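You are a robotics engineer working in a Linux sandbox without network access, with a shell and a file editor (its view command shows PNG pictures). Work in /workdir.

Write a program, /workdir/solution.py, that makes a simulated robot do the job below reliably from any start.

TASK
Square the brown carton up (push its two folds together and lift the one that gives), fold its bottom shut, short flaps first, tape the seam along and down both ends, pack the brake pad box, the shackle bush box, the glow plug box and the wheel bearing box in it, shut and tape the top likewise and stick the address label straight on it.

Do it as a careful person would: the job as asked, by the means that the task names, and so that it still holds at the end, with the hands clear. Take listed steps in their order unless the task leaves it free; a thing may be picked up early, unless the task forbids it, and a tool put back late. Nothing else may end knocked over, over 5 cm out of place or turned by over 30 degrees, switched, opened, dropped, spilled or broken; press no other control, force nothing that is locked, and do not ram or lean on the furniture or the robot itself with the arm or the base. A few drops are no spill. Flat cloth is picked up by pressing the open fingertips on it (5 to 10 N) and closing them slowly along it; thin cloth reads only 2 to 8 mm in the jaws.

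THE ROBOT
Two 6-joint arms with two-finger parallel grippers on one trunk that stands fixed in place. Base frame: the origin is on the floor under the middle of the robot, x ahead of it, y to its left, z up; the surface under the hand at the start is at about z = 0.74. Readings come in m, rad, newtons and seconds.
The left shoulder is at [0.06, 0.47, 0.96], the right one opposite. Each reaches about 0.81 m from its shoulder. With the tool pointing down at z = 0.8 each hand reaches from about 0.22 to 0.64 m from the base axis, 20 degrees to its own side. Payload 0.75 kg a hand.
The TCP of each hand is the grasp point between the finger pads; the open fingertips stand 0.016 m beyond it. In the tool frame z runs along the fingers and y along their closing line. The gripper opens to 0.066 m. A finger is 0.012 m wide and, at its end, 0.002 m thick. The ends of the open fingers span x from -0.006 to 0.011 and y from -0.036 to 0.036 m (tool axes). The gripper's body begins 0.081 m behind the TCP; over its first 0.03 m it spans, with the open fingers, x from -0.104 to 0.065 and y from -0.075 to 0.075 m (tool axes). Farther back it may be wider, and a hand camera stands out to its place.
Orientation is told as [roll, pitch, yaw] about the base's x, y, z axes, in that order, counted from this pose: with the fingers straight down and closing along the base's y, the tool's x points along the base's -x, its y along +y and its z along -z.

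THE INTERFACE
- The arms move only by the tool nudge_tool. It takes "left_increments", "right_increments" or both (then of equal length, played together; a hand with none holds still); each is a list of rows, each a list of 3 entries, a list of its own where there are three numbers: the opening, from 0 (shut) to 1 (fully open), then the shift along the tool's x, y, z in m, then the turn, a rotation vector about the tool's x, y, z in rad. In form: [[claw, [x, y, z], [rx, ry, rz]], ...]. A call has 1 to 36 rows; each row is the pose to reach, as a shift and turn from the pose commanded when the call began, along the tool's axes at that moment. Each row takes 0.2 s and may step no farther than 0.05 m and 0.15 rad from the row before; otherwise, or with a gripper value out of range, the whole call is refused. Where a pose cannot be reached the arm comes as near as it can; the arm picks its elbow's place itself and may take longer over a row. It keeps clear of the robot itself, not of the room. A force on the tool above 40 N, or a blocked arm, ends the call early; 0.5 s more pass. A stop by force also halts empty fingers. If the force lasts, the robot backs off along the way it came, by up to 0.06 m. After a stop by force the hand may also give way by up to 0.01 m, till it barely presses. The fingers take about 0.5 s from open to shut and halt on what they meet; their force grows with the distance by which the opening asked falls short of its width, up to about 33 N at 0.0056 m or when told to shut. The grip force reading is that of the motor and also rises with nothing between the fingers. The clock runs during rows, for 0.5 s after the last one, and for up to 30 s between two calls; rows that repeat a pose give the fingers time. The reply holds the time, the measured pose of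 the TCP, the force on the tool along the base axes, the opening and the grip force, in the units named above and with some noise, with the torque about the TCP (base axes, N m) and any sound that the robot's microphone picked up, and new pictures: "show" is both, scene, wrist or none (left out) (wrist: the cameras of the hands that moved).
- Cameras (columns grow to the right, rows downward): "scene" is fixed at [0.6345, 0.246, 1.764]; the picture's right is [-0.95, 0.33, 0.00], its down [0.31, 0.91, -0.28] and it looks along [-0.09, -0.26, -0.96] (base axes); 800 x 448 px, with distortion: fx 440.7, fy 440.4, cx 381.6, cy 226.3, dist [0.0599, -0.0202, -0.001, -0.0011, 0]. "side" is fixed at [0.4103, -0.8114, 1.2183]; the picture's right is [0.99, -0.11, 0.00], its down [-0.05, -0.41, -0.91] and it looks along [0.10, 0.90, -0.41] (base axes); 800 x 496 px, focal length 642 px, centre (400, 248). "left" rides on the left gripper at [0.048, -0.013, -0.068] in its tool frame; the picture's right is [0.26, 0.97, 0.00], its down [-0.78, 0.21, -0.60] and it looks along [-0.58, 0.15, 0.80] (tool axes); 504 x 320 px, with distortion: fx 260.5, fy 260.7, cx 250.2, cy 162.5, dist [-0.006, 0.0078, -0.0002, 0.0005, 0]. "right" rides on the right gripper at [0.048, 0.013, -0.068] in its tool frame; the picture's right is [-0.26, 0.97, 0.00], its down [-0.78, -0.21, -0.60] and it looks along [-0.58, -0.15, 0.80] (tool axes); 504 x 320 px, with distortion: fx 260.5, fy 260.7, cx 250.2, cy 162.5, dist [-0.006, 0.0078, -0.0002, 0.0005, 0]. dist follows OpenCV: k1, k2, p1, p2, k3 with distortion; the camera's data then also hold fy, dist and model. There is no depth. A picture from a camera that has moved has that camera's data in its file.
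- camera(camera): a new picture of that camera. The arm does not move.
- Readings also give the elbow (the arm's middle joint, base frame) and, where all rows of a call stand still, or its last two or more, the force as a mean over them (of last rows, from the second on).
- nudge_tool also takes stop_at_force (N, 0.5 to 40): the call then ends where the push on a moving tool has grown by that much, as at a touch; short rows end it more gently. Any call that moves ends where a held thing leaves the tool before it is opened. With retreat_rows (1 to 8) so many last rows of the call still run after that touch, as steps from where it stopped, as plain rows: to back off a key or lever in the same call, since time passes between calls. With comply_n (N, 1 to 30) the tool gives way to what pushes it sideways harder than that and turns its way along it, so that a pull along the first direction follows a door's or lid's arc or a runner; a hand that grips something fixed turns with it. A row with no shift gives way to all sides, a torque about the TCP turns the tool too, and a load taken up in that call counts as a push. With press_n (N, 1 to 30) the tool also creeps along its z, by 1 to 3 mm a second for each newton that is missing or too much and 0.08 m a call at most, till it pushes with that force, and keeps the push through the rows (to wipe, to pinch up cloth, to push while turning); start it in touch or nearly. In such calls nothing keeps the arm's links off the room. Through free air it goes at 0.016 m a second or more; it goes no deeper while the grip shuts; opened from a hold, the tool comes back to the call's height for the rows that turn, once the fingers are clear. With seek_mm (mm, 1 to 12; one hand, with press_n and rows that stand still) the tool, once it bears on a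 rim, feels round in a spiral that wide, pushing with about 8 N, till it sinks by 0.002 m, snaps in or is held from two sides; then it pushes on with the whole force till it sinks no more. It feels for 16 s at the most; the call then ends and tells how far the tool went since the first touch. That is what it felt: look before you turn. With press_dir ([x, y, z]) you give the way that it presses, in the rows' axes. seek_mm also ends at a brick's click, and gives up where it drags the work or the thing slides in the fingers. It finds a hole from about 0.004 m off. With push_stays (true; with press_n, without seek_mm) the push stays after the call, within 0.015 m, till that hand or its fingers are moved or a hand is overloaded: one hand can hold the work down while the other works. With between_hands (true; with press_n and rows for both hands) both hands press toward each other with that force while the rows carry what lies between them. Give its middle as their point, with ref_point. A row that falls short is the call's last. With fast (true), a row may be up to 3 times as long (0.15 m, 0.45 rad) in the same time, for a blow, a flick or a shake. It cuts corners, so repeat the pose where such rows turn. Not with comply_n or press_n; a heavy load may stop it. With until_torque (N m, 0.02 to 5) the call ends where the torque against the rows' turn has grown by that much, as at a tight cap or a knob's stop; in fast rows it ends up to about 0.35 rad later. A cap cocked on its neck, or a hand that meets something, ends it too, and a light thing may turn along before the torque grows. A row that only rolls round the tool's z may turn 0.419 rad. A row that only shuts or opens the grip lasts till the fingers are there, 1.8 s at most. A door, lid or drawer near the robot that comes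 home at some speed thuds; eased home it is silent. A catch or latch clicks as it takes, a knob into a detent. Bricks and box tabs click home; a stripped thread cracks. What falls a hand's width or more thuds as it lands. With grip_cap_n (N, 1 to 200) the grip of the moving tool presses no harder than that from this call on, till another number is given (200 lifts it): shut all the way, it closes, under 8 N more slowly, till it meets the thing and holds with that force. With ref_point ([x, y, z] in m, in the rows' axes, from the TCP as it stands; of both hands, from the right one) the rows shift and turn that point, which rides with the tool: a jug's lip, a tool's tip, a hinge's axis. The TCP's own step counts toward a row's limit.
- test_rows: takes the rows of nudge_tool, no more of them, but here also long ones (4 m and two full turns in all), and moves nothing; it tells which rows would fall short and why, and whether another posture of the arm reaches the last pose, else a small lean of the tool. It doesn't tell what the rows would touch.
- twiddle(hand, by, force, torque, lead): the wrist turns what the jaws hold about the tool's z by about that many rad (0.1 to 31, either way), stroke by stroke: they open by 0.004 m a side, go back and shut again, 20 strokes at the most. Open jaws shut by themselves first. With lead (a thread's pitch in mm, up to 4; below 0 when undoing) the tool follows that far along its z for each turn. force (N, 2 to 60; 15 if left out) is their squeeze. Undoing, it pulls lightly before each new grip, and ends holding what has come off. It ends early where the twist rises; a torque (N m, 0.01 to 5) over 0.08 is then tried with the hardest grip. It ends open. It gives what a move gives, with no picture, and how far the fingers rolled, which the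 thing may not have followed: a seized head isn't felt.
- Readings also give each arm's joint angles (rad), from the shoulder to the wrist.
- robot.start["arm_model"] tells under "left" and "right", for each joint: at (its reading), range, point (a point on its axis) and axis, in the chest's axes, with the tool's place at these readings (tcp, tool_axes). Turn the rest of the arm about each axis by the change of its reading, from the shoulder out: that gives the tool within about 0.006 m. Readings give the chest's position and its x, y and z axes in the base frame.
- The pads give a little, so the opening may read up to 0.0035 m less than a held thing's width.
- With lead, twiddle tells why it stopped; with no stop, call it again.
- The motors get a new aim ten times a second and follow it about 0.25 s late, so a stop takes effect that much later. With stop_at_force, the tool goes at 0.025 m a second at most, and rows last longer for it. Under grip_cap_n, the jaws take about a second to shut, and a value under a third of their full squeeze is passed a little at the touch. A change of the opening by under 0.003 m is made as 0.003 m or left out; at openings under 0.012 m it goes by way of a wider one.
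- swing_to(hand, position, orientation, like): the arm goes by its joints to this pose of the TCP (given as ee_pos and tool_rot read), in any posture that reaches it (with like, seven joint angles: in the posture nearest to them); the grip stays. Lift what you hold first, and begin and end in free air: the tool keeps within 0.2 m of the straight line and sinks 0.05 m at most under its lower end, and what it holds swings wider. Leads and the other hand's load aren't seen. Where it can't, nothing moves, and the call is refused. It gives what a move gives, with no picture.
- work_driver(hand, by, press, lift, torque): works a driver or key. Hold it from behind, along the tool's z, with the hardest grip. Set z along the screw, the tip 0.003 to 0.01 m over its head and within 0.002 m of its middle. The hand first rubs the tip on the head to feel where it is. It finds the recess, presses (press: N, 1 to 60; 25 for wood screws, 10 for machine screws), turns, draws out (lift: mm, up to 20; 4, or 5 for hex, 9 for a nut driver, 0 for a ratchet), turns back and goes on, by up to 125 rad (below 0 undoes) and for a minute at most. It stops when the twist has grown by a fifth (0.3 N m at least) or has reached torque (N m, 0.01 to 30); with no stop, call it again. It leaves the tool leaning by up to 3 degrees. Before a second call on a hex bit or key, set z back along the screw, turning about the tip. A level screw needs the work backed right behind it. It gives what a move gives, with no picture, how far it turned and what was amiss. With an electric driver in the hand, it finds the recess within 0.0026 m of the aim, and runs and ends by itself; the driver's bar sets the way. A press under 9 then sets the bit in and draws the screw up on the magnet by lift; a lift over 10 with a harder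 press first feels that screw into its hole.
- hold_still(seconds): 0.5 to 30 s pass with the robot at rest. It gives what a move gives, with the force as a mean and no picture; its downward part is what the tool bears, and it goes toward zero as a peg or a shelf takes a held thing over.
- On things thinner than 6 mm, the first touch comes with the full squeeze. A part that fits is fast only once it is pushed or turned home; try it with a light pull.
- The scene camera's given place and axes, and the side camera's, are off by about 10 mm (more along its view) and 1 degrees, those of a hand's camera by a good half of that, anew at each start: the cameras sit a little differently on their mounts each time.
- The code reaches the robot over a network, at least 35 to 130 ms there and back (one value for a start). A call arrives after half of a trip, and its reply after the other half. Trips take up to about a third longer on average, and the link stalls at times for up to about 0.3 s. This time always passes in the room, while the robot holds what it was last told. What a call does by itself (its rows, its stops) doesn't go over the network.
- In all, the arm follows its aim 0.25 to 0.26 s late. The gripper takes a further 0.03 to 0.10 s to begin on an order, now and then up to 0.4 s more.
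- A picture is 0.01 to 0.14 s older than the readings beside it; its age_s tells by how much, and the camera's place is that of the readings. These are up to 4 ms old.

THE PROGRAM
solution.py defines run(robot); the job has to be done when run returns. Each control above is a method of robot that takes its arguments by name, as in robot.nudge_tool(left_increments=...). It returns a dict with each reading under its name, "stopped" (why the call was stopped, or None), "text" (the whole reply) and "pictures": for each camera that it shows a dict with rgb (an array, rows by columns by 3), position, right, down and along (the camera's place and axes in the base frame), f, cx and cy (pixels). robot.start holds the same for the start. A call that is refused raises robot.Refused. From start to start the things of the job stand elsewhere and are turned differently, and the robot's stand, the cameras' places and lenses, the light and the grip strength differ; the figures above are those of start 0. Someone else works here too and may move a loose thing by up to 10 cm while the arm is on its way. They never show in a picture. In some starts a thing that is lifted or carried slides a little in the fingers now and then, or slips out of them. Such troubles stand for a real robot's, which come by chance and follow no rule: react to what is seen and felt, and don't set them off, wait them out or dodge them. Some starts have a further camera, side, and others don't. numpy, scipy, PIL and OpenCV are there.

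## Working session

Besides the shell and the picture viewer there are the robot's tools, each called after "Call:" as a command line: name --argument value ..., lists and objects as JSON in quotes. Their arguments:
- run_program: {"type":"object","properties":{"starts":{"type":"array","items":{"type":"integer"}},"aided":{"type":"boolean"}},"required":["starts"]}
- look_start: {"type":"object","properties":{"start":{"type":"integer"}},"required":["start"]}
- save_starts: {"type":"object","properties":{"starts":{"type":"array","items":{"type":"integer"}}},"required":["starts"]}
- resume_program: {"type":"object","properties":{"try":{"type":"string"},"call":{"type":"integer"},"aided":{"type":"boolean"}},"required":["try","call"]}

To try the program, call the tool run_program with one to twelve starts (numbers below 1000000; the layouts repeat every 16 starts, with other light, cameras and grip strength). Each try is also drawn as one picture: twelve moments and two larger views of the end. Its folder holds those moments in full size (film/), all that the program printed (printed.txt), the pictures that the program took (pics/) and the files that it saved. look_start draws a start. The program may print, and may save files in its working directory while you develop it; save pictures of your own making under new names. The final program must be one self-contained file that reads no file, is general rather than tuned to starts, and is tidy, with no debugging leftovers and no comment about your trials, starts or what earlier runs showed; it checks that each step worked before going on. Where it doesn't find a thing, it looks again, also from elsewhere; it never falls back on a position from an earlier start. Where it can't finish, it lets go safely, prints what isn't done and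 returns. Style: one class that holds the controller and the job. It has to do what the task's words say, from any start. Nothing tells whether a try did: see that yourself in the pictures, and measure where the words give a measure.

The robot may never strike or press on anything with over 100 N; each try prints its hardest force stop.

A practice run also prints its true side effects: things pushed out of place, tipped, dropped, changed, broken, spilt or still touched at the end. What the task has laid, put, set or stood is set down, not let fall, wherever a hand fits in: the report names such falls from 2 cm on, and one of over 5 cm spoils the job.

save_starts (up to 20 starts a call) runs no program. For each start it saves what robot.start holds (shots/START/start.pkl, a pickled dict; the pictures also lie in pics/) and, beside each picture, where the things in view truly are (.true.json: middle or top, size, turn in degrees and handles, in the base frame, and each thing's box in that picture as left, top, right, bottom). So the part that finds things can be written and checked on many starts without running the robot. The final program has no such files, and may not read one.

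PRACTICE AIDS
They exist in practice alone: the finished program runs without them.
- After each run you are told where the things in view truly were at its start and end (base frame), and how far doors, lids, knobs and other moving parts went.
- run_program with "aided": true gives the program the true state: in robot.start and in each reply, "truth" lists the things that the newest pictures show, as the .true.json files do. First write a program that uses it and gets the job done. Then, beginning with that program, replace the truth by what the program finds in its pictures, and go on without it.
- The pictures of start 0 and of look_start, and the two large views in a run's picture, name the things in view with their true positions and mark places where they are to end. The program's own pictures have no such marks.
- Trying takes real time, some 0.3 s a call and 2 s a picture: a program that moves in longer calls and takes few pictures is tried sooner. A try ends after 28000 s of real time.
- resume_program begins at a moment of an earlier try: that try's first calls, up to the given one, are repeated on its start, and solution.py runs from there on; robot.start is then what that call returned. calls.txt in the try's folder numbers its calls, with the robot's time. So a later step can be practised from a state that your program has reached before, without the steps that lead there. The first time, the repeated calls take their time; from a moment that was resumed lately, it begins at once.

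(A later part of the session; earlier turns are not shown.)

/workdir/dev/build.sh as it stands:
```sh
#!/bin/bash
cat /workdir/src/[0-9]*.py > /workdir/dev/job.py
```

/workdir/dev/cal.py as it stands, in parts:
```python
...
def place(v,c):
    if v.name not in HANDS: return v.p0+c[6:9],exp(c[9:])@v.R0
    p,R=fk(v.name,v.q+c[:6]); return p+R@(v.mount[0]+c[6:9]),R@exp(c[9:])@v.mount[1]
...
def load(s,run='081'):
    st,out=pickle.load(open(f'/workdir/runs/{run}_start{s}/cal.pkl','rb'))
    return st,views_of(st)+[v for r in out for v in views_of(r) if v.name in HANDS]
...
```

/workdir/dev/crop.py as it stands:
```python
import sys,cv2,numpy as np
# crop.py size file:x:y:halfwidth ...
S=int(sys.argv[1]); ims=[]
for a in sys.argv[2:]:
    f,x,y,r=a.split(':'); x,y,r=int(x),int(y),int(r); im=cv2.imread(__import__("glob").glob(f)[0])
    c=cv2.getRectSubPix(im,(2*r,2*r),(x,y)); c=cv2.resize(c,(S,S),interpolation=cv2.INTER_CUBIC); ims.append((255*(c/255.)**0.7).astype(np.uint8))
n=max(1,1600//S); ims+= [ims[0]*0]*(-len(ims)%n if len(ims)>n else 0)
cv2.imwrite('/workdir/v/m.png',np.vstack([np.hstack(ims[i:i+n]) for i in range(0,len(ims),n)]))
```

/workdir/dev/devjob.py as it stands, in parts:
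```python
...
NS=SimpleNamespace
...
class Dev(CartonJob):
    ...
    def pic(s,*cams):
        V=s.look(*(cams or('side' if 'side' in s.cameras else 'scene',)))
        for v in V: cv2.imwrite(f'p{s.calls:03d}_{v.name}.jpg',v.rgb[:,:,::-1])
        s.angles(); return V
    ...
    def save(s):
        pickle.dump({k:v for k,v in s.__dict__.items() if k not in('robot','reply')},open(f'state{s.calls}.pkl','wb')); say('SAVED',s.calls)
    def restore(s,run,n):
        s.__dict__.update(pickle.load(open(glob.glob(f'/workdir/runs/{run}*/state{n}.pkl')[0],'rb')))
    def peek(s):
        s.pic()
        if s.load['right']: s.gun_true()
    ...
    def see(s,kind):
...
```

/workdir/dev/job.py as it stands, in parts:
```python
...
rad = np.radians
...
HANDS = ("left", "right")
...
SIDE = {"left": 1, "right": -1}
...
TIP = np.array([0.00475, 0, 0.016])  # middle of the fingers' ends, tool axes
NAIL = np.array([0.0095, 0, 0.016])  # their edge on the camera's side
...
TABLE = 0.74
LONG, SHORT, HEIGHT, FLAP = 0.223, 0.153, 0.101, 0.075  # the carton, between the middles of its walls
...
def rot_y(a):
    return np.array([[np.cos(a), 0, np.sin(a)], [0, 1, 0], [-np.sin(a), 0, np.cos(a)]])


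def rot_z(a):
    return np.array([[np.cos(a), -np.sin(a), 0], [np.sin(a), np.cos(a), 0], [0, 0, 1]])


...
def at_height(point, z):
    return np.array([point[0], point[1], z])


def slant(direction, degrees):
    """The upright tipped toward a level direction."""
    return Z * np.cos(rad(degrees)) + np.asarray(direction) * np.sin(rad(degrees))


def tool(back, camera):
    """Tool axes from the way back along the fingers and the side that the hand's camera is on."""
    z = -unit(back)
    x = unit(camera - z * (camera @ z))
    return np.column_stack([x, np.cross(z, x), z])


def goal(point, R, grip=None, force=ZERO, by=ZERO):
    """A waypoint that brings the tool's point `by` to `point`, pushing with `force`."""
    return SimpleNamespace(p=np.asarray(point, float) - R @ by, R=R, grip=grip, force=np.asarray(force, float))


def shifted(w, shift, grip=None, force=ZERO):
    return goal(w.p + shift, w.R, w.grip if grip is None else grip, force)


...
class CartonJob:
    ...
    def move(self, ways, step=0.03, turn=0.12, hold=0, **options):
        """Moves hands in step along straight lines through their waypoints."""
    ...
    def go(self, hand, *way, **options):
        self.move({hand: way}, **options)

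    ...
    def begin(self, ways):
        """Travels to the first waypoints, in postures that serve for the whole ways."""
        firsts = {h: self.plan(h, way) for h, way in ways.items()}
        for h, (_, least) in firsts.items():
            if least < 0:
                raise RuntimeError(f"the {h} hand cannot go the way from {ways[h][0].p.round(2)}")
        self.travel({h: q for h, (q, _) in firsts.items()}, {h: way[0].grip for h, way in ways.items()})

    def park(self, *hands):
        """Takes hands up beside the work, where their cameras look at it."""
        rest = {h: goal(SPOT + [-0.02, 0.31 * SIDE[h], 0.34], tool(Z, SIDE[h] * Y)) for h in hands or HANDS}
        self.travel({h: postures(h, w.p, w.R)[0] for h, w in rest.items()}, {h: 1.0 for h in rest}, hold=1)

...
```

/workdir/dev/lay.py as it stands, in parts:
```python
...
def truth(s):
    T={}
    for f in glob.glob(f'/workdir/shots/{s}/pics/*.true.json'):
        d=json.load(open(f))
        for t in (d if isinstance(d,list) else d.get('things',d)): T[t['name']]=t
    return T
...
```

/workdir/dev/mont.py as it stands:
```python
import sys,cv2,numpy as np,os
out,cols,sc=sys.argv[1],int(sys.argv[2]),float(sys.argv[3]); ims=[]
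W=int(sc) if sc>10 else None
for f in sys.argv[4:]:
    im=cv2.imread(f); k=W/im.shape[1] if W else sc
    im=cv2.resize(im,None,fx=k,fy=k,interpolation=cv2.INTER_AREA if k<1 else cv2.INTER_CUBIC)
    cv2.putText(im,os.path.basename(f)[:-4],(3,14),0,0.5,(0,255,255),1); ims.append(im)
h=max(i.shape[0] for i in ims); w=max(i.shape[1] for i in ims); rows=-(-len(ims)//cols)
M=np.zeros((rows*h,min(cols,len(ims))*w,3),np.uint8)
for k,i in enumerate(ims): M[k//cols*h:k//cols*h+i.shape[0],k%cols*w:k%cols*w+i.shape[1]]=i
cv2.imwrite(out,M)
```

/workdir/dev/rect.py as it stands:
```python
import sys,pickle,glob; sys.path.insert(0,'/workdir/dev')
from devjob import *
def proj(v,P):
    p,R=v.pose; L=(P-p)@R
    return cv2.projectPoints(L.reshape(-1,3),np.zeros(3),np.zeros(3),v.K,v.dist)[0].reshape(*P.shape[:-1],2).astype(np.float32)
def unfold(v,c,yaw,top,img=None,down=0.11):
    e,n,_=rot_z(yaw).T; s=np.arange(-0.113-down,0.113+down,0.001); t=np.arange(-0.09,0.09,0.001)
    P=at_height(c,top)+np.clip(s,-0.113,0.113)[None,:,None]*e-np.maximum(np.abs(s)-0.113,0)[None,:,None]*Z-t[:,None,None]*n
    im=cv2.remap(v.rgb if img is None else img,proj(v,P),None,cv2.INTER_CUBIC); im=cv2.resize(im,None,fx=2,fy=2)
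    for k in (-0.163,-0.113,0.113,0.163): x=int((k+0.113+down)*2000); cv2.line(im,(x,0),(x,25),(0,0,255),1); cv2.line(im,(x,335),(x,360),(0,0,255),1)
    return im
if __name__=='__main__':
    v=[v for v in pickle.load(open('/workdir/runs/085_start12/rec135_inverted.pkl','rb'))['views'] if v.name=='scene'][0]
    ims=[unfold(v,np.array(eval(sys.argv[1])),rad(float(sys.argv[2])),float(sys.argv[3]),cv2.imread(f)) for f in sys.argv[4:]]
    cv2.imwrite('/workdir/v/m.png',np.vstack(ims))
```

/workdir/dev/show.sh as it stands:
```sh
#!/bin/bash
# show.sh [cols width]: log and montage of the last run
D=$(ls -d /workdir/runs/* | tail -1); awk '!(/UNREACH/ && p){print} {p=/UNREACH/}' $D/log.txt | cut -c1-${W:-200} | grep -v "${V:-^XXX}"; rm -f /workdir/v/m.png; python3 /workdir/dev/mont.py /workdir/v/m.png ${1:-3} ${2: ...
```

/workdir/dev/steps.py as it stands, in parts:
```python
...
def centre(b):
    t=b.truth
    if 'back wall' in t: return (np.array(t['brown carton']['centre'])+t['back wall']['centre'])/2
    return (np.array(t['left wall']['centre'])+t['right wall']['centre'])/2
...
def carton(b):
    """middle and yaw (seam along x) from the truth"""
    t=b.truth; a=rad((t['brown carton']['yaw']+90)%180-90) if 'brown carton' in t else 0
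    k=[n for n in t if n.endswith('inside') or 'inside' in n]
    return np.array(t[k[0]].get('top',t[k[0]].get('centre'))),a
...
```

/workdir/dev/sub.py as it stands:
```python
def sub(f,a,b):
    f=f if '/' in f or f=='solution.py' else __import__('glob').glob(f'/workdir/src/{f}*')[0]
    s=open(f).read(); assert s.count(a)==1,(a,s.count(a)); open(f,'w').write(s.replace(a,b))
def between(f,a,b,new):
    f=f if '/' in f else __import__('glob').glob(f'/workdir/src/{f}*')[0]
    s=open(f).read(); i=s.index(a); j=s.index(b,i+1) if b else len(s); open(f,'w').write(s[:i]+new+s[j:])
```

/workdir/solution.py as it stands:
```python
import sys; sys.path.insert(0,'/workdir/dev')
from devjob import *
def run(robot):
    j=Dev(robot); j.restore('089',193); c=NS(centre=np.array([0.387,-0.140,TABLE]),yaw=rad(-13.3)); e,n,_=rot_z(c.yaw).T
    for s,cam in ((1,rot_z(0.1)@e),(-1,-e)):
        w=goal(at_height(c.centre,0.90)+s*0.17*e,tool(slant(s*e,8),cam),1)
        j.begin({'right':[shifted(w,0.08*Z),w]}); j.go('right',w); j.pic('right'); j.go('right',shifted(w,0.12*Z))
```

```bash
cd /workdir; bash dev/show.sh 2 800 >/dev/null
```

```text
awk: fatal: cannot open file `/workdir/runs/090_start12/log.txt' for reading: No such file or directory
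[ WARN:0@0.007] global loadsave.cpp:275 findDecoder imread_('/workdir/runs/090_start12/p[0-9]*.jpg'): can't open/read file: check file path/integrity
Traceback (most recent call last):
  File "/workdir/dev/mont.py", line 5, in <module>
    im=cv2.imread(f); k=W/im.shape[1] if W else sc
                          ^^^^^^^^
AttributeError: 'NoneType' object has no attribute 'shape'
```

View /workdir/v/m.png

```text
The path /workdir/v/m.png does not exist. Please provide a valid path.
```

```bash
cd /workdir; for f in $(grep -l "flip(\|spread(\|drag(" runs/*/solution.py); do echo == $f; tail -n +4 $f | cut -c1-200; done; d=$(dirname $(grep -l "spread(" runs/*/solution.py | tail -1)); cut -c1-170 $d/log.txt | tail -40
```

```text
== runs/079_start12/solution.py
    b=Arm(robot); b.load('078',160)
    def look(*c): b.pic(*(c or ('side',))); b.tell('gun'); b.angles()
    b.to('left',b.aim['left'][0]+[0,0.05,0.05],g=0)
    gun_back(b,np.array([0.408,-0.395,0.769]),look); b.save()
    flip(b,np.array([0.407,-0.109]),rad(-2),(0.40,-0.10),look); b.save()
== runs/080_start12/solution.py
    b=Arm(robot); b.load('079',170)
    def look(*c): b.pic(*(c or ('side',))); b.angles()
    flip(b,np.array([0.407,-0.109]),rad(-2),(0.39,-0.10),look,F=14); b.save()
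    b.to('right',b.aim['right'][0]+[0,-0.05,0.05]); look('scene','side')
    c,yaw=carton(b) if len(sys.argv)==0 or 'dry' not in sys.argv[0] else (np.array([0.39,-0.1,0]),0); b.say(c,yaw)
    spread(b,c,yaw,look); b.save()
    b.to('left',b.aim['left'][0]+[0,0.1,0.03]); look('scene','side')
    c,yaw=carton(b) if len(sys.argv)==0 or 'dry' not in sys.argv[0] else (np.array([0.39,-0.1,0]),0); b.say(c,yaw)
    drag(b,c,yaw,(0.39,-0.19),look); b.save()
176 t250  l:[0.409,-0.014,0.861] e[-2,-1,-2] F[-4,22,1] o0.000 r:[0.402,-0.2,0.862] e[-2,3,0] F[-6,-17,4] o0.066
     bbf=90 fbf=90 lbf=98 rbf=93 btf=1 ftf=0 bw=93 lw=87 rw=87 ([0.402, -0.189, 0.866], -6.0, 90)
178 t253  l:[0.388,-0.007,0.926] e[-2,-3,-3] F[8,7,-3] o0.000 r:[0.386,-0.191,0.925] e[-4,3,-1] F[3,-12,-3] o0.066
     bbf=90 fbf=90 lbf=98 rbf=93 btf=0 ftf=0 bw=93 lw=87 rw=87 ([0.386, -0.182, 0.934], -3.0, 94)
180 t256  l:[0.387,-0.007,0.928] e[-3,-2,-1] F[6,9,-1] o0.000 r:[0.384,-0.19,0.919] e[-3,4,-3] F[-3,-13,1] o0.066
     bbf=90 fbf=90 lbf=97 rbf=93 ftf=0 rtf=-0 bw=93 lw=87 rw=87 ([0.391, -0.182, 0.919], -7.0, 86)
182 t261  l:[0.383,-0.009,0.928] e[-7,-4,-1] F[4,10,-2] o0.000 r:[0.389,-0.196,0.92] e[-1,0,0] F[3,-15,-2] o0.066
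     bbf=90 fbf=90 lbf=96 rbf=91 btf=0 ftf=0 rtf=-0 bw=93 rw=87 ([0.413, -0.186, 0.928], 177.0, 96)
184 t264  l:[0.39,-0.003,0.811] e[0,2,-3] F[2,-2,-2] o0.000 r:[0.396,-0.194,0.836] e[6,3,24] F[0,0,1] o0.066 stopped in row 11 (right hand): the force on the tool passed 
     bbf=90 fbf=90 lbf=95 rbf=91 btf=0 ftf=0 rtf=-0 bw=93 lw=87 rw=87 ([0.401, -0.178, 0.792], 176.0, 90)
186 t266  l:[0.391,0.042,0.955] e[1,-3,17] F[0,0,-3] o0.000 r:[0.394,-0.246,0.942] e[4,1,7] F[0,1,-3] o0.066
     bbf=90 fbf=90 btf=0 ftf=0 ltf=0 rtf=-0 bw=93 lw=87 rw=87 ([0.401, -0.178, 0.792], 176.0, 90)
SAVED 187
188 t267  r:[0.393,-0.296,0.993] e[3,0,8] F[0,0,-3] o0.066
     bbf=90 rbf=91 btf=0 ftf=0 ltf=0 rtf=-0 bw=93 lw=87 rw=87 ([0.401, -0.178, 0.792], 176.0, 90)
[ 0.406 -0.102  0.748] -0.06981317007977318
191 t268  l:[0.391,0.043,0.956] e[1,-3,18] F[1,-1,-4] o0.000
192 t270 swing q[0.87,0.79,0.76,0.31,1.28,2.33] l:[0.41,-0.039,0.954] e[0,0,-1] F[-7,9,-2] o0.000
193 t272  r:[0.393,-0.297,0.994] e[3,-1,9] F[0,0,-3] o0.000
194 t276 swing q[0.58,0.21,1.72,0.42,0.98,2.03] r:[0.403,-0.164,0.954] e[1,0,0] F[-4,-3,-1] o0.000
195 t277  l:[0.41,-0.043,0.907] e[-1,-1,0] F[2,-2,5] o0.000 r:[0.403,-0.16,0.911] e[1,1,4] F[1,0,5] o0.000
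     bbf=90 fbf=90 btf=-1 ftf=-0 ltf=0 rtf=-0 bw=93 lw=87 rw=87 ([0.401, -0.178, 0.792], 176.0, 90)
197 t279  l:[0.41,0.022,0.897] e[-5,-5,0] F[4,-9,2] o0.000 r:[0.393,-0.225,0.896] e[-4,5,-1] F[5,8,2] o0.000
     bbf=90 fbf=90 btf=-46 ftf=-48 ltf=0 rtf=-0 bw=93 lw=87 rw=87 ([0.397, -0.179, 0.792], 176.0, 90)
199 t282  l:[0.413,0.04,0.845] e[-3,-1,-1] F[1,-2,6] o0.000 r:[0.393,-0.244,0.844] e[-3,1,-3] F[0,0,6] o0.000
     bbf=90 fbf=90 lbf=94 btf=-103 ftf=-101 ltf=0 rtf=-0 bw=93 lw=87 ([0.397, -0.179, 0.792], 176.0, 90)
201 t284  l:[0.414,0.028,0.959] e[-1,0,0] F[1,-1,-4] o0.000 r:[0.396,-0.231,0.959] e[-1,1,0] F[0,0,-3] o0.000
     bbf=90 fbf=90 btf=-54 ftf=-52 ltf=0 rtf=-0 bw=93 lw=87 rw=87 ([0.399, -0.18, 0.792], 176.0, 90)
SAVED 202
203 t286  l:[0.416,0.13,0.99] e[1,2,1] F[6,-4,1] o0.000
     fbf=90 lbf=94 btf=-54 ftf=-52 ltf=0 rtf=-0 bw=93 lw=87 rw=87 ([0.399, -0.18, 0.792], 176.0, 90)
[ 0.404 -0.103  0.748] -0.06981317007977318
206 t288  r:[0.398,-0.232,0.961] e[1,0,2] F[2,2,-1] o0.066
207 t290 swing q[0.82,0.53,1.13,-0.09,1.59,-0.69] r:[0.402,-0.132,0.964] e[0,0,0] F[-6,-6,-2] o0.066
208 t292  r:[0.4,-0.148,0.822] e[-1,-1,-3] F[0,0,1] o0.066
209 t295  r:[0.388,-0.253,0.824] e[-2,-3,0] F[4,4,-2] o0.066
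     bbf=90 fbf=90 lbf=94 rbf=91 ftf=-52 ltf=0 rtf=-0 bw=93 lw=87 rw=87 ([0.389, -0.269, 0.792], 175.0, 90)
211 t297  r:[0.392,-0.219,0.962] e[3,0,-2] F[1,0,-3] o0.066
     bbf=90 fbf=90 lbf=94 btf=-53 ftf=-52 ltf=0 rtf=-0 bw=93 lw=87 rw=87 ([0.389, -0.269, 0.792], 175.0, 90)
SAVED 212
```

```bash
cd /workdir; python3 dev/lay.py; python3 - <<'E'
import sys; sys.path.insert(0,'/workdir/dev')
from lay import *
for s in range(16):
    T=truth(s); print(s,' '.join(f"{n.split()[0][:5]}({t['centre'][0]:.2f},{t['centre'][1]:.2f},{t['yaw']:.0f})" for n,t in T.items() if 'size' in t and 'centre' in t and ('box' in n or 'label' in n or 'gun' in n)))
E
```

```text
0 brake(0.38,0.15,-174) shack(0.67,0.31,-154) glow(0.47,0.17,-85) wheel(0.55,0.19,22) addre(0.44,0.31,-83) label(0.47,0.31,-83)
1 brake(0.34,0.14,-91) shack(0.63,0.15,-6) glow(0.43,0.07,-54) wheel(0.56,0.06,138) addre(0.42,0.22,-92) label(0.45,0.22,-92)
2 brake(0.35,0.12,17) shack(0.57,0.12,49) glow(0.70,0.20,140) wheel(0.46,0.10,-80) addre(0.41,0.26,-80) label(0.44,0.27,-80)
3 brake(0.33,0.18,-92) shack(0.56,0.31,6) glow(0.42,0.18,-77) wheel(0.59,0.13,-116) addre(0.33,0.32,-87) label(0.36,0.32,-87)
4 brake(0.33,0.01,-175) shack(0.61,-0.05,-112) glow(0.49,0.01,-80) wheel(0.52,0.12,-15) addre(0.34,0.16,-92) label(0.36,0.16,-92)
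5 brake(0.36,0.12,99) shack(0.54,0.13,-28) glow(0.63,0.22,-169) wheel(0.31,0.25,-165) addre(0.43,0.26,-78) label(0.46,0.27,-78)
6 brake(0.35,0.11,-88) shack(0.52,0.26,124) glow(0.55,0.13,42) wheel(0.44,0.11,-83) addre(0.34,0.25,-62) label(0.36,0.26,-62)
7 brake(0.37,0.17,-77) shack(0.59,0.32,-97) glow(0.36,0.32,81) wheel(0.53,0.17,-86) addre(0.44,0.31,-88) label(0.47,0.32,-88)
8 brake(0.61,0.17,21) shack(0.41,0.13,67) glow(0.31,0.14,-104) wheel(0.50,0.08,-86) addre(0.41,0.28,-90) label(0.43,0.28,-90)
9 brake(0.34,0.06,0) shack(0.47,0.05,166) glow(0.48,0.23,91) wheel(0.56,0.06,-85) addre(0.33,0.19,-89) label(0.36,0.19,-89)
10 brake(0.33,0.12,71) shack(0.61,0.13,-37) glow(0.43,0.11,-90) wheel(0.64,0.24,97) addre(0.40,0.26,-97) label(0.43,0.26,-97)
11 brake(0.25,0.09,94) shack(0.59,0.17,123) glow(0.34,0.04,115) wheel(0.45,-0.00,-84) addre(0.34,0.18,-85) label(0.37,0.18,-85)
12 brake(0.33,0.18,-94) shack(0.68,0.22,68) glow(0.41,0.18,-91) wheel(0.54,0.27,94) addre(0.39,0.32,-90)
13 brake(0.35,0.12,11) shack(0.56,0.24,-19) glow(0.68,0.18,-95) wheel(0.48,0.11,-146) addre(0.33,0.27,-111)
14 brake(0.41,0.12,-162) shack(0.54,0.29,110) glow(0.61,0.19,166) wheel(0.56,0.11,-83) addre(0.36,0.27,-79) label(0.39,0.28,-79)
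15 brake(0.30,0.05,74) shack(0.53,0.17,-37) glow(0.58,0.08,-12) wheel(0.44,0.04,-44) addre(0.34,0.22,-90) label(0.37,0.22,-90)
```

View /workdir/v/m.png

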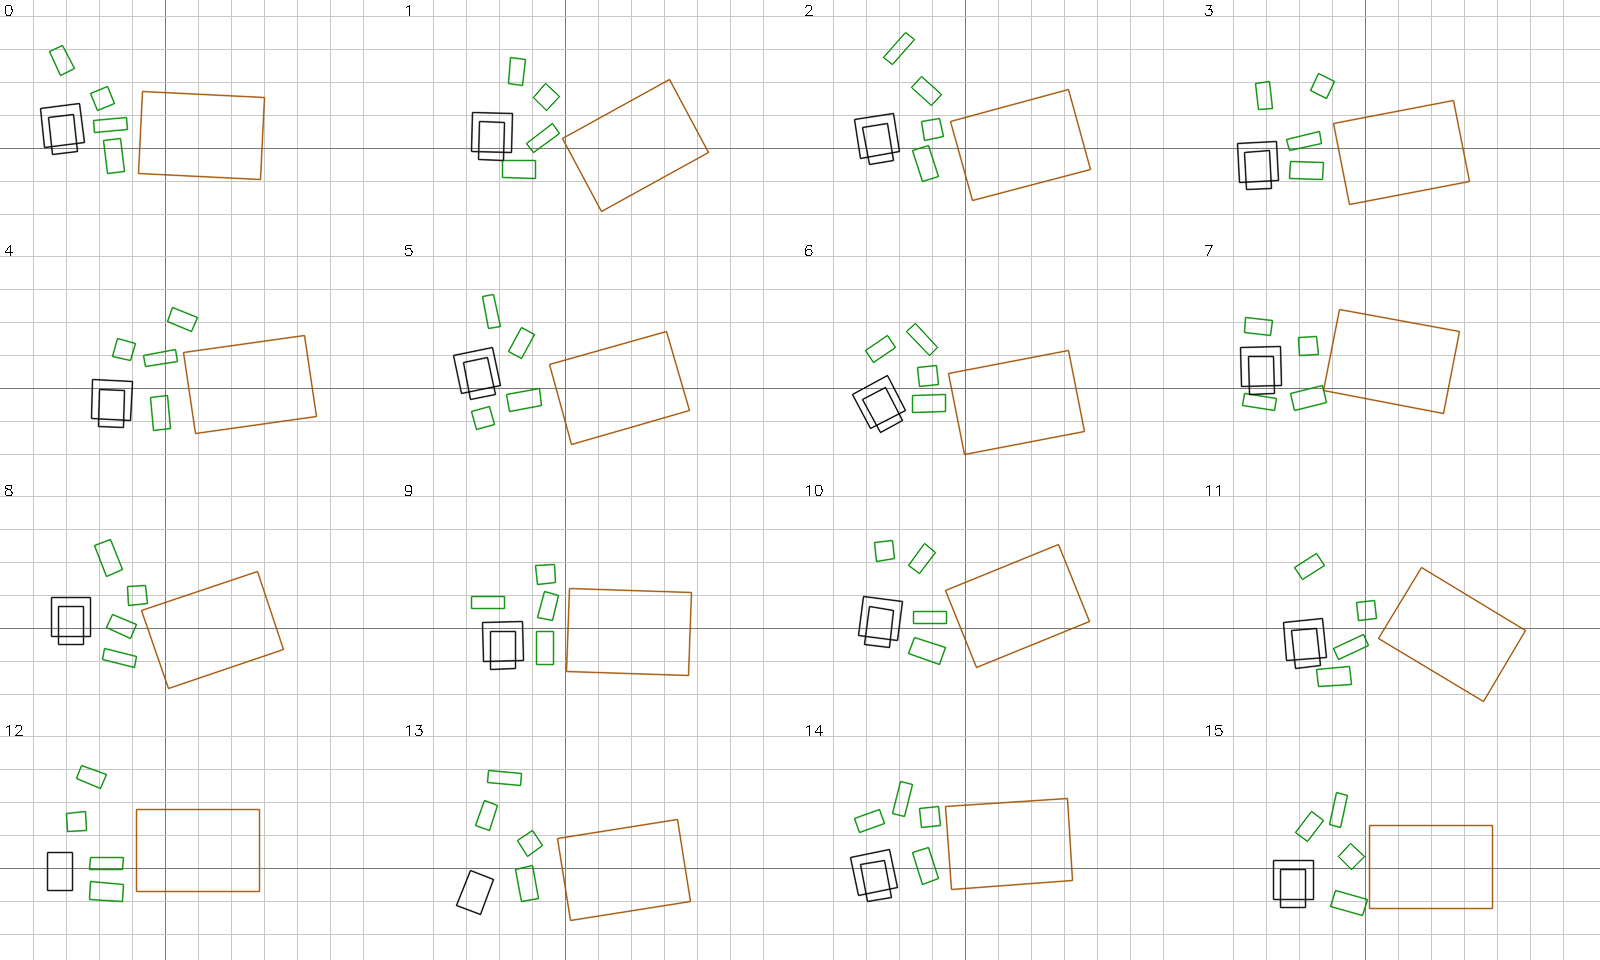

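```bash
cd /workdir; cat > src/66_flip.py <<'E'

    # ---- Turning over

    def flip(self, carton, place):
        """Lifts the carton between both hands and rolls it upright: the right drives, the left is the pivot."""
        def both(centre, height, yaw, roll, lean, gap=0.0, push=14):
            poses = []
            for h, turn, tip in (("left", 0, 50), ("right", roll, lean)):
                out, up = SIDE[h] * rot_z(yaw) @ Y, rot_z(yaw) @ rot_y(rad(turn)) @ Z
                point = at_height(centre, height) + out * (SHORT / 2 + 0.0015 + gap + TIP[0] * abs(np.sin(rad(tip))))
                poses.append(goal(point, tool(out * np.cos(rad(tip)) + up * np.sin(rad(tip)), up), float(h == "right"),
                                  -push * out, TIP))
            return poses

        def do(stages, **options):
            self.move(dict(zip(HANDS, zip(*stages))), **options)

        c, yaw = carton.centre, carton.yaw
        reach = [both(c, 0.953, yaw, 180, -25, 0.06, 0), both(c, 0.853, yaw, 180, -15, 0.03, 0),
                 both(c, 0.853, yaw, 180, -15, 0.004, 0)]
        lift = [both(c, 0.873, yaw, 180, -15), both(place, 0.92, 0, 180, -5)]
        roll = [both(place, 0.92, 0, angle, lean) for angle, lean in ((120, 3), (60, 8), (0, 15))]
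        lower = [both(place, 0.83, 0, 0, 40), both(place, 0.812, 0, 0, 42, 0, 8)]
        leave = [both(place, 0.812, 0, 0, 42, 0.004, 0), both(place, 0.82, 0, 0, 42, 0.03, 0),
                 both(place, 0.95, 0, 0, 42, 0.06, 0)]
        self.begin(dict(zip(HANDS, zip(*reach, *lift, *roll, *lower, *leave))))
        do(reach)
        do([both(c, 0.853, yaw, 180, -15)], step=0.005, hold=2)
        self.peek()
        do(lift, step=0.015)
        do(roll, turn=0.1)
        self.peek()
        do(lower, step=0.012)
        self.peek()
        do(leave)

    def spread(self, carton):
        """Bends the long top flaps out, so that they stay out of the way."""
        def both(angle, push=0, radius=0.057):
            poses = []
            for h in HANDS:
                out = SIDE[h] * rot_z(carton.yaw) @ Y
                normal = slant(out, 90 - angle)
                point = at_height(carton.centre, 0.845) + SHORT / 2 * out + radius * slant(-out, angle) - 0.004 * normal
                poses.append(goal(point, tool(slant(out, 25), -out), 0, push * normal, TIP))
            return poses

        inside = [both(12, 0, 0.11), both(25)]
        bend = [both(0, 2), both(-25, 4), both(-50, 5), both(-75, 5), both(-90, 5), both(-105, 5)]
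        leave = [both(-80), both(-55), both(-35), both(-25, 0, 0.12)]
        self.begin(dict(zip(HANDS, zip(*inside, *bend, *leave))))
        self.move(dict(zip(HANDS, zip(*inside))))
        self.move(dict(zip(HANDS, zip(*bend))), step=0.012, hold=3)
        self.peek()
        self.move(dict(zip(HANDS, zip(*leave))), step=0.02)

    def drag(self, carton, place, yaw):
        """Slides the open carton sideways, with the open right hand against the inside of a long wall."""
        side = np.sign(place[1] - carton.centre[1])

        def inside(centre, yaw, height, gap=0.0):
            wall = side * rot_z(yaw) @ Y
            return goal(at_height(centre, height) + (0.074 - gap) * wall, tool(slant(-wall, 8), wall), 1, by=NAIL)

        down = [inside(carton.centre, carton.yaw, 0.95, 0.04), inside(carton.centre, carton.yaw, 0.81, 0.015)]
        slide = [inside(carton.centre, carton.yaw, 0.81), inside(place, yaw, 0.81)]
        up = [inside(place, yaw, 0.81, 0.02), inside(place, yaw, 0.95, 0.04)]
        self.begin({"right": down + slide + up})
        self.go("right", *down)
        self.go("right", *slide, step=0.012, hold=1)
        self.go("right", *up)
E
cat > solution.py <<'E'
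import sys; sys.path.insert(0,'/workdir/dev')
from devjob import *
def run(robot):
    j=Dev(robot); j.restore('089',193); c=NS(centre=np.array([0.387,-0.140,TABLE]),yaw=rad(-13.3)); e,n,_=rot_z(c.yaw).T
    for s,cam in ((1,e),(-1,-e)):
        w=goal(at_height(c.centre,0.89)+s*0.165*e,tool(slant(s*e,-5),cam),1)
        j.begin({'right':[shifted(w,0.08*Z),w]}); j.go('right',w); j.pic('right'); j.go('right',shifted(w,0.09*Z))
    j.park('right'); j.flip(c,np.array([0.385,-0.10,TABLE])); j.park(); c=j.see('upright'); j.save()
    j.spread(c); j.park(); c=j.see('upright'); j.save()
E
bash dev/build.sh; python3 dev/dry.py
```

```text
dry ok 79
```

Call:
resume_program --try "089_start12" --call 193 --aided true

```text
start 12: the program crashed; ended at 406 s after 21 calls; force stops 1, the hardest at 44 N; side effects: none; picture: runs/091_start12/film.png
truly, at the start (base frame, m): brown carton middle [0.455, -0.025, 0.742], turned -90.0 degrees; brake pad box middle [0.33, 0.177, 0.759], turned -94.0 degrees; brown carton inside top [0.41, -0.025, 0.818], turned -90.0 degrees; shackle bush box middle [0.678, 0.224, 0.76], turned 68.0 degrees; glow plug box middle [0.415, 0.177, 0.752], turned -91.0 degrees; wheel bearing box middle [0.542, 0.268, 0.751], turned 94.0 degrees; address label middle [0.39, 0.317, 0.815], turned -90.0 degrees; brown carton front bottom flap middle [0.366, -0.025, 0.742], turned to 0.0 degrees (shut 90.0, open 0.0); brown carton left bottom flap middle [0.37, 0.01, 0.748], turned to 0.0 degrees (shut 90.0, open 0.0); brown carton back bottom flap middle [0.366, -0.175, 0.751], turned to 0.0 degrees (shut 90.0, open 0.0); brown carton left wall middle [0.455, 0.01, 0.748], turned to 2.0 degrees (shut 90.0, open 0.0); brown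 carton back wall middle [0.455, -0.175, 0.751], turned to 178.0 degrees (shut 90.0, open 0.0); brown carton right bottom flap middle [0.37, -0.21, 0.744], turned to -0.0 degrees (shut 90.0, open 0.0); brown carton right wall middle [0.455, -0.21, 0.744], turned to 2.0 degrees (shut 90.0, open 0.0); brown carton left top flap middle [0.54, 0.01, 0.748], turned to 0.0 degrees (shut 90.0, open 0.0); brown carton front top flap middle [0.544, -0.025, 0.742], turned to 0.0 degrees (shut 90.0, open 0.0)
truly, at the end (base frame, m): brown carton middle [0.394, -0.182, 0.792], turned 179.0 degrees; brake pad box middle [0.33, 0.177, 0.759], turned -94.0 degrees; brown carton inside top [0.395, -0.105, 0.748], turned 179.0 degrees; shackle bush box middle [0.678, 0.224, 0.76], turned 68.0 degrees; glow plug box middle [0.415, 0.177, 0.752], turned -91.0 degrees; wheel bearing box middle [0.542, 0.268, 0.751], turned 94.0 degrees; address label middle [0.39, 0.317, 0.815], turned -90.0 degrees; brown carton back top flap middle [0.39, -0.029, 0.881], turned to 0.8 degrees (shut 90.0, open 0.0); brown carton front top flap middle [0.394, -0.181, 0.881], turned to 1.5 degrees (shut 90.0, open 0.0); brown carton back wall middle [0.39, -0.028, 0.792], turned to 92.6 degrees (shut 90.0, open 0.0); brown carton front bottom flap middle [0.394, -0.144, 0.742], turned to 90.2 degrees (shut 90.0, open 0.0); brown carton back bottom flap middle [0.389, -0.066, 0.742], turned to 90.2 degrees (shut 90.0, open 0.0); brown carton right top flap middle [0.28, -0.103, 0.877], turned to 0.0 degrees (shut 90.0, open 0.0); brown carton left top flap middle [0.504, -0.107, 0.877], turned to -0.0 degrees (shut 90.0, open 0.0); brown carton right wall middle [0.28, -0.103, 0.792], turned to 87.4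 degrees (shut 90.0, open 0.0); brown carton left wall middle [0.504, -0.107, 0.792], turned to 87.4 degrees (shut 90.0, open 0.0)
truly, parts that move: brown carton front bottom flap turns from 90 (shut) to 0 (open) degrees: 0 at the start, 0 to 90.2 on the way, 90.2 at the end; brown carton left bottom flap turns from 90 (shut) to 0 (open) degrees: 0 at the start, 0 to 90 on the way, 89.9 at the end; brown carton back bottom flap turns from 90 (shut) to 0 (open) degrees: 0 at the start, 0 to 90.3 on the way, 90.2 at the end; brown carton left wall turns from 90 (shut) to 0 (open) degrees: 2 at the start, 2 to 87.4 on the way, 87.4 at the end; brown carton back wall turns from 90 (shut) to 0 (open) degrees: 178 at the start, 92.6 to 178 on the way, 92.6 at the end; brown carton right bottom flap turns from 90 (shut) to 0 (open) degrees: -0 at the start, -0 to 90 on the way, 89.9 at the end; brown carton right wall turns from 90 (shut) to 0 (open) degrees: 2 at the start, 2 to 87.4 on the way, 87.4 at the end; brown carton left top flap turns from 90 (shut) to 0 (open) degrees: 0 at the start, 0 to 0 on the way, -0 at the end
Traceback (most recent call last):
  File "solution.py", line 8, in run
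    j.park('right'); j.flip(c,np.array([0.385,-0.10,TABLE])); j.park(); c=j.see('upright'); j.save()
                     ~~~~~~^^^^^^^^^^^^^^^^^^^^^^^^^^^^^^^^^
  File "/workdir/dev/job.py", line 766, in flip
    do(lower, step=0.012)
    ~~^^^^^^^^^^^^^^^^^^^
  File "/workdir/dev/job.py", line 749, in do
    self.move(dict(zip(HANDS, zip(*stages))), **options)
    ~~~~~~~~~^^^^^^^^^^^^^^^^^^^^^^^^^^^^^^^^^^^^^^^^^^^
  File "/workdir/dev/job.py", line 419, in move
    self.play({h: [self.lead(h, *row) for row in path[h]] for h in ways}, hold, **options)
    ~~~~~~~~~^^^^^^^^^^^^^^^^^^^^^^^^^^^^^^^^^^^^^^^^^^^^^^^^^^^^^^^^^^^^^^^^^^^^^^^^^^^^^
  File "/workdir/dev/devjob.py", line 37, in play
    super().play(commands,hold,**k)
    ~~~~~~~~~~~~^^^^^^^^^^^^^^^^^^^
  File "/workdir/dev/job.py", line 401, in play
    raise RuntimeError("a move ended early: " + str(reply["stopped"] or "out of reach"))
RuntimeError: a move ended early: stopped in row 10 (right hand): the force on the tool passed its limit at 44 N (the readings are from after the stop); the commanded pose is now the measured one
```

```bash
cd /workdir; V="run r\|park" W=170 bash dev/show.sh 4 450
```

```text
     carton [ 0.387 -0.14   0.866] long [ 0.97 -0.23  0.  ] up [ 0. -0. -1.] shear 87.4 bb=90 fb=90 lb=90 rb=90 bt=2 ft=0 rt=-0 res 0.001
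     carton [ 0.387 -0.139  0.866] long [ 0.97 -0.23  0.  ] up [ 0.  0. -1.] shear 87.4 bb=90 fb=90 lb=90 rb=90 bt=2 ft=0 lt=0 res 0.001
206 t389 flip l:[0.423,0.008,0.965] e[0,-3,3] F[-4,4,0] o0.000 r:[0.35,-0.288,0.962] e[-2,0,-2] F[0,1,2] o0.066
207 t391 flip l:[0.408,-0.048,0.864] e[-2,-5,1] F[-6,6,1] o0.000 r:[0.366,-0.235,0.859] e[1,0,-3] F[-3,-1,3] o0.066
208 t393 flip l:[0.412,-0.049,0.862] e[3,-2,-1] F[-2,24,2] o0.000 r:[0.368,-0.234,0.858] e[2,-3,-3] F[-7,-19,1] o0.066
     carton [ 0.388 -0.144  0.866] long [ 0.97 -0.23 -0.  ] up [ 0.  0. -1.] shear 87.4 bb=90 fb=90 lb=90 rb=90 bt=1 ft=0 res 0.001
210 t395 flip l:[0.389,-0.005,0.928] e[4,-1,-1] F[7,9,-2] o0.000 r:[0.387,-0.195,0.926] e[2,-1,0] F[-4,-15,2] o0.066
212 t403 flip l:[0.385,-0.007,0.93] e[0,-2,0] F[5,10,-1] o0.000 r:[0.386,-0.198,0.918] e[1,-2,-1] F[5,-15,-3] o0.066
     carton [ 0.385 -0.104  0.899] long [-1.  0. -0.] up [-0.    0.04  1.  ] shear 87.4 bb=90 fb=90 lb=90 rb=90 bt=1 ft=0 rt=-0 res 0.001
!! 214 stopped in row 10 (right hand): the force on the tool passed its limit at 44 N (the readings are from after the stop); the commanded pose is now the measured one s
```

View /workdir/v/m.png

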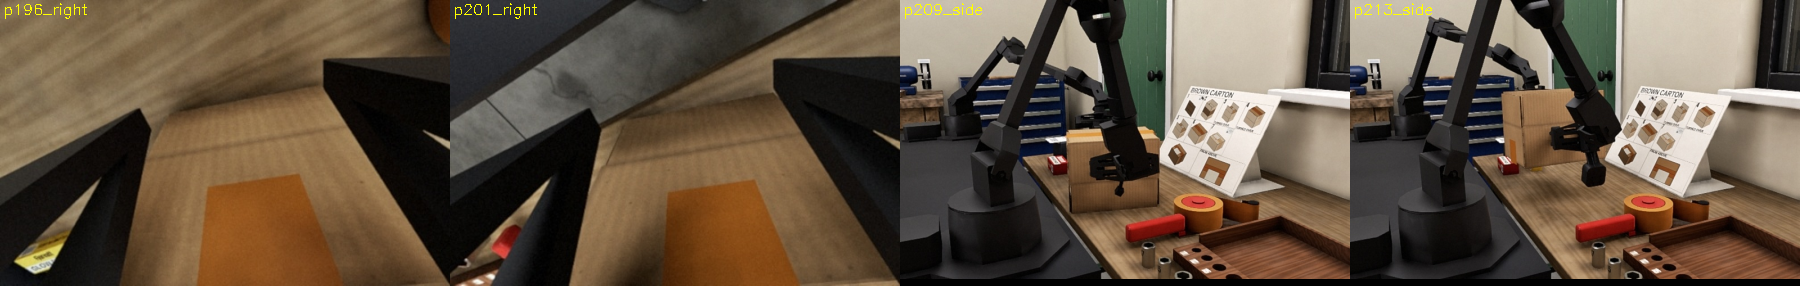

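```bash
cd /workdir; R=runs/091_start12; tail -3 $R/calls.txt | cut -c1-400; ls $R/film; grep '^!!' $R/log.txt | cut -c180-700; python3 dev/crop.py 800 "$R/p213_side.jpg:420:270:130" "$(ls $R/film/*side* 2>/dev/null| tail -1 || true):420:330:130" 2>/dev/null || python3 dev/crop.py 800 "$R/p213_side.jpg:420:270:130"
```

```text
212 403.0 s nudge_tool
213 403.1 s camera
214 405.9 s nudge_tool
00_355s.png
01_355s.png
02_355s.png
03_355s.png
04_355s.png
05_379s.png
06_379s.png
07_402s.png
08_402s.png
09_402s.png
10_406s.png
11_406s.png
 row 10 (right hand): the force on the tool passed its limit at 44 N (the readings are from after the stop); the commanded pose is now the measured one
```

View /workdir/v/m.png

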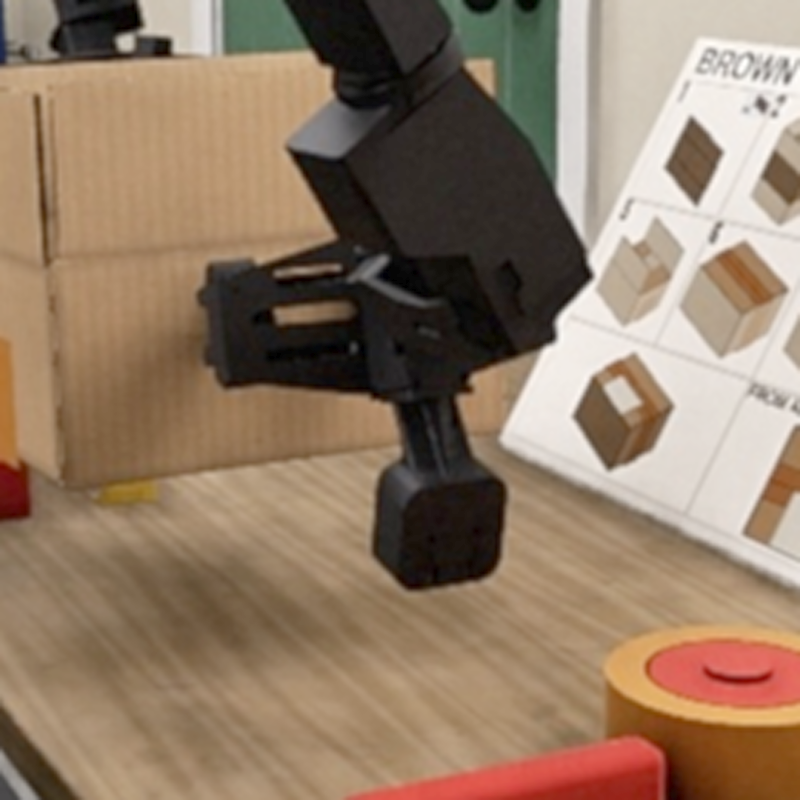

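View /workdir/runs/091_start12/film.png

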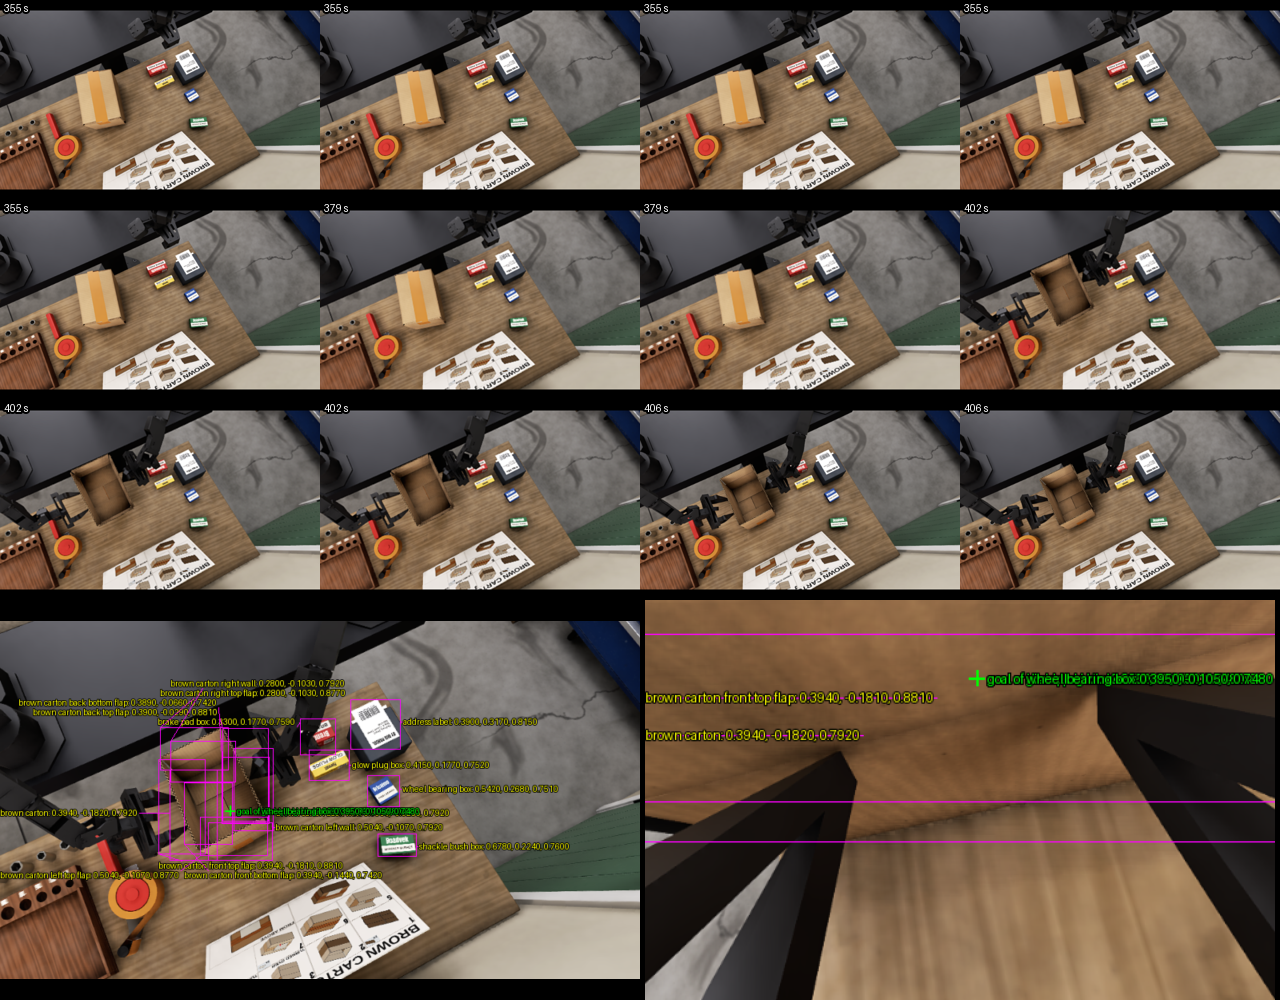

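```bash
cd /workdir; TR=r python3 dev/dry.py | cut -c1-75 | awk '/0.38[0-9] -0.(19|18|2)/' | tail -42 | awk 'NR%2==1'; python3 - <<'E'
import sys,pickle; sys.path.insert(0,'/workdir/dev')
from devjob import *
from rect import proj
v=[v for v in pickle.load(open('/workdir/runs/085_start12/rec135_inverted.pkl','rb'))['views'] if v.name=='side'][0]
R=tool(-Y*np.cos(rad(15))+Z*np.sin(rad(15)),Z); p=np.array([0.386,-0.198,0.918])
for x in (-0.09,-0.104,-0.12,-0.13,-0.14): print(x,[proj(v,(p+R@[x,0,z])[None])[0].round().tolist() for z in (-0.081,-0.1,-0.12,-0.14)])
E
```

```text
row [ 0.381 -0.231  0.854] [ 0.29  0.31  2.15 -1.97 -0.85 -2.29] [ 0.4   -0
row [ 0.388 -0.243  0.91 ] [ 0.25  0.17  2.11 -2.1  -0.94 -2.11] [ 0.409 -0
row [ 0.388 -0.256  0.962] [ 0.22  0.06  2.05 -2.21 -1.05 -1.95] [ 0.412 -0
row [ 0.388 -0.222  0.975] [0.5  0.09 1.79 0.34 1.11 1.47] [ 0.368 -0.063  
row [ 0.384 -0.208  0.968] [0.53 0.11 1.79 0.36 1.07 1.67] [ 0.386 -0.044  
row [ 0.381 -0.194  0.961] [0.56 0.13 1.8  0.39 1.04 1.87] [ 0.404 -0.031  
row [ 0.382 -0.205  0.915] [0.53 0.17 1.91 0.45 0.9  1.75] [ 0.404 -0.039  
row [ 0.383 -0.223  0.919] [0.48 0.14 1.93 0.44 0.92 1.71] [ 0.406 -0.059  
row [ 0.383 -0.242  0.914] [0.44 0.13 1.97 0.45 0.92 1.66] [ 0.406 -0.078  
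row [ 0.384 -0.258  0.906] [0.4  0.13 2.   0.46 0.91 1.61] [ 0.407 -0.094  
row [ 0.382 -0.272  0.892] [0.36 0.14 2.04 0.47 0.89 1.55] [ 0.403 -0.109  
row [ 0.385 -0.275  0.865] [0.34 0.2  2.08 0.54 0.81 1.44] [ 0.405 -0.109  
row [ 0.386 -0.269  0.891] [0.36 0.15 2.04 0.5  0.87 1.51] [ 0.407 -0.103  
row [ 0.385 -0.249  0.916] [0.42 0.12 1.98 0.46 0.92 1.62] [ 0.408 -0.083  
row [ 0.387 -0.261  0.946] [0.38 0.06 1.95 0.43 1.01 1.66] [ 0.412 -0.097  
row [ 0.387 -0.271  0.977] [0.36 0.01 1.9  0.41 1.11 1.69] [ 0.412 -0.107  
row [ 0.388 -0.281  0.983] [ 0.35 -0.    1.88  0.38  1.14  1.48] [ 0.39  -0
row [ 0.389 -0.291  0.989] [ 0.33 -0.02  1.87  0.35  1.17  1.28] [ 0.368 -0
-0.09 [[420.0, 312.0], [427.0, 313.0], [435.0, 313.0], [442.0, 313.0]]
-0.104 [[422.0, 323.0], [428.0, 324.0], [436.0, 324.0], [444.0, 325.0]]
-0.12 [[423.0, 336.0], [430.0, 337.0], [437.0, 338.0], [445.0, 338.0]]
-0.13 [[424.0, 344.0], [431.0, 345.0], [438.0, 346.0], [446.0, 347.0]]
-0.14 [[425.0, 352.0], [432.0, 353.0], [439.0, 354.0], [447.0, 355.0]]
```

```bash
cd /workdir; TR=r python3 dev/dry.py | cut -c1-66 | awk '{ if ($0 ~ /-[012]\.[0-9]+ +-?[0-9.]+ *\]/) print NR, $0}' | awk -F'[][]' '{split($4,a," "); if(a[5]<0) print}' | tail -28 | head -20
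```

```text
163 row [ 0.358 -0.171  0.92 ] [ 0.3   0.48  2.07 -1.59 -1.4  -1.76] [
164 row [ 0.356 -0.171  0.919] [ 0.31  0.46  2.08 -1.6  -1.38 -1.84] [
165 row [ 0.356 -0.17   0.919] [ 0.31  0.45  2.09 -1.6  -1.36 -1.92] [
166 row [ 0.356 -0.17   0.92 ] [ 0.31  0.44  2.09 -1.61 -1.34 -2.01] [
167 row [ 0.356 -0.17   0.92 ] [ 0.32  0.42  2.1  -1.61 -1.32 -2.1 ] [
168 row [ 0.357 -0.17   0.92 ] [ 0.32  0.41  2.11 -1.6  -1.29 -2.18] [
169 row [ 0.358 -0.17   0.921] [ 0.32  0.39  2.12 -1.59 -1.27 -2.27] [
170 row [ 0.358 -0.17   0.921] [ 0.32  0.38  2.13 -1.59 -1.25 -2.37] [
171 row [ 0.358 -0.17   0.921] [ 0.33  0.37  2.14 -1.58 -1.23 -2.46] [
172 row [ 0.358 -0.17   0.921] [ 0.33  0.35  2.16 -1.57 -1.21 -2.56] [
173 row [ 0.361 -0.169  0.911] [ 0.34  0.36  2.14 -1.6  -1.16 -2.53] [
174 row [ 0.364 -0.168  0.901] [ 0.35  0.37  2.13 -1.63 -1.11 -2.51] [
175 row [ 0.364 -0.169  0.887] [ 0.36  0.38  2.13 -1.65 -1.06 -2.49] [
176 row [ 0.365 -0.169  0.878] [ 0.38  0.39  2.12 -1.68 -1.01 -2.47] [
177 row [ 0.365 -0.168  0.868] [ 0.39  0.39  2.11 -1.71 -0.96 -2.45] [
178 row [ 0.366 -0.168  0.858] [ 0.41  0.4   2.11 -1.74 -0.91 -2.42] [
179 row [ 0.367 -0.168  0.849] [ 0.42  0.4   2.1  -1.78 -0.87 -2.39] [
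180 row [ 0.368 -0.168  0.839] [ 0.44  0.41  2.09 -1.82 -0.82 -2.35] [
181 row [ 0.371 -0.172  0.829] [ 0.44  0.43  2.09 -1.82 -0.8  -2.37] [
182 row [ 0.375 -0.177  0.82 ] [ 0.43  0.45  2.08 -1.82 -0.78 -2.38] [
```

```bash
cd /workdir; python3 - <<'E'
import sys; sys.path.insert(0,'/workdir/dev')
from sub import *
sub('66','''        lower = [both(place, 0.83, 0, 0, 40), both(place, 0.812, 0, 0, 42, 0, 8)]
        leave = [both(place, 0.812, 0, 0, 42, 0.004, 0), both(place, 0.82, 0, 0, 42, 0.03, 0),
                 both(place, 0.95, 0, 0, 42, 0.06, 0)]
''','''        lower = [both(place, 0.845, 0, 0, 40, 0, 10), both(place, 0.82, 0, 0, 40, 0, 5)]
        leave = [both(place, 0.818, 0, 0, 40, 0.004, 0), both(place, 0.825, 0, 0, 40, 0.03, 0),
                 both(place, 0.95, 0, 0, 40, 0.06, 0)]
''')
sub('66','''        do(lower, step=0.012)
''','''        do(lower[:1], step=0.012)
        self.peek()
        do(lower[1:], step=0.008)
''')
between('solution.py'.replace('solution','./solution'),"    for s,cam","    j.spread","    j.flip(c,np.array([0.385,-0.10,TABLE])); j.park(); c=j.see('upright'); j.save()\n")
E
bash dev/build.sh; python3 dev/dry.py
```

```text
dry ok 58
```

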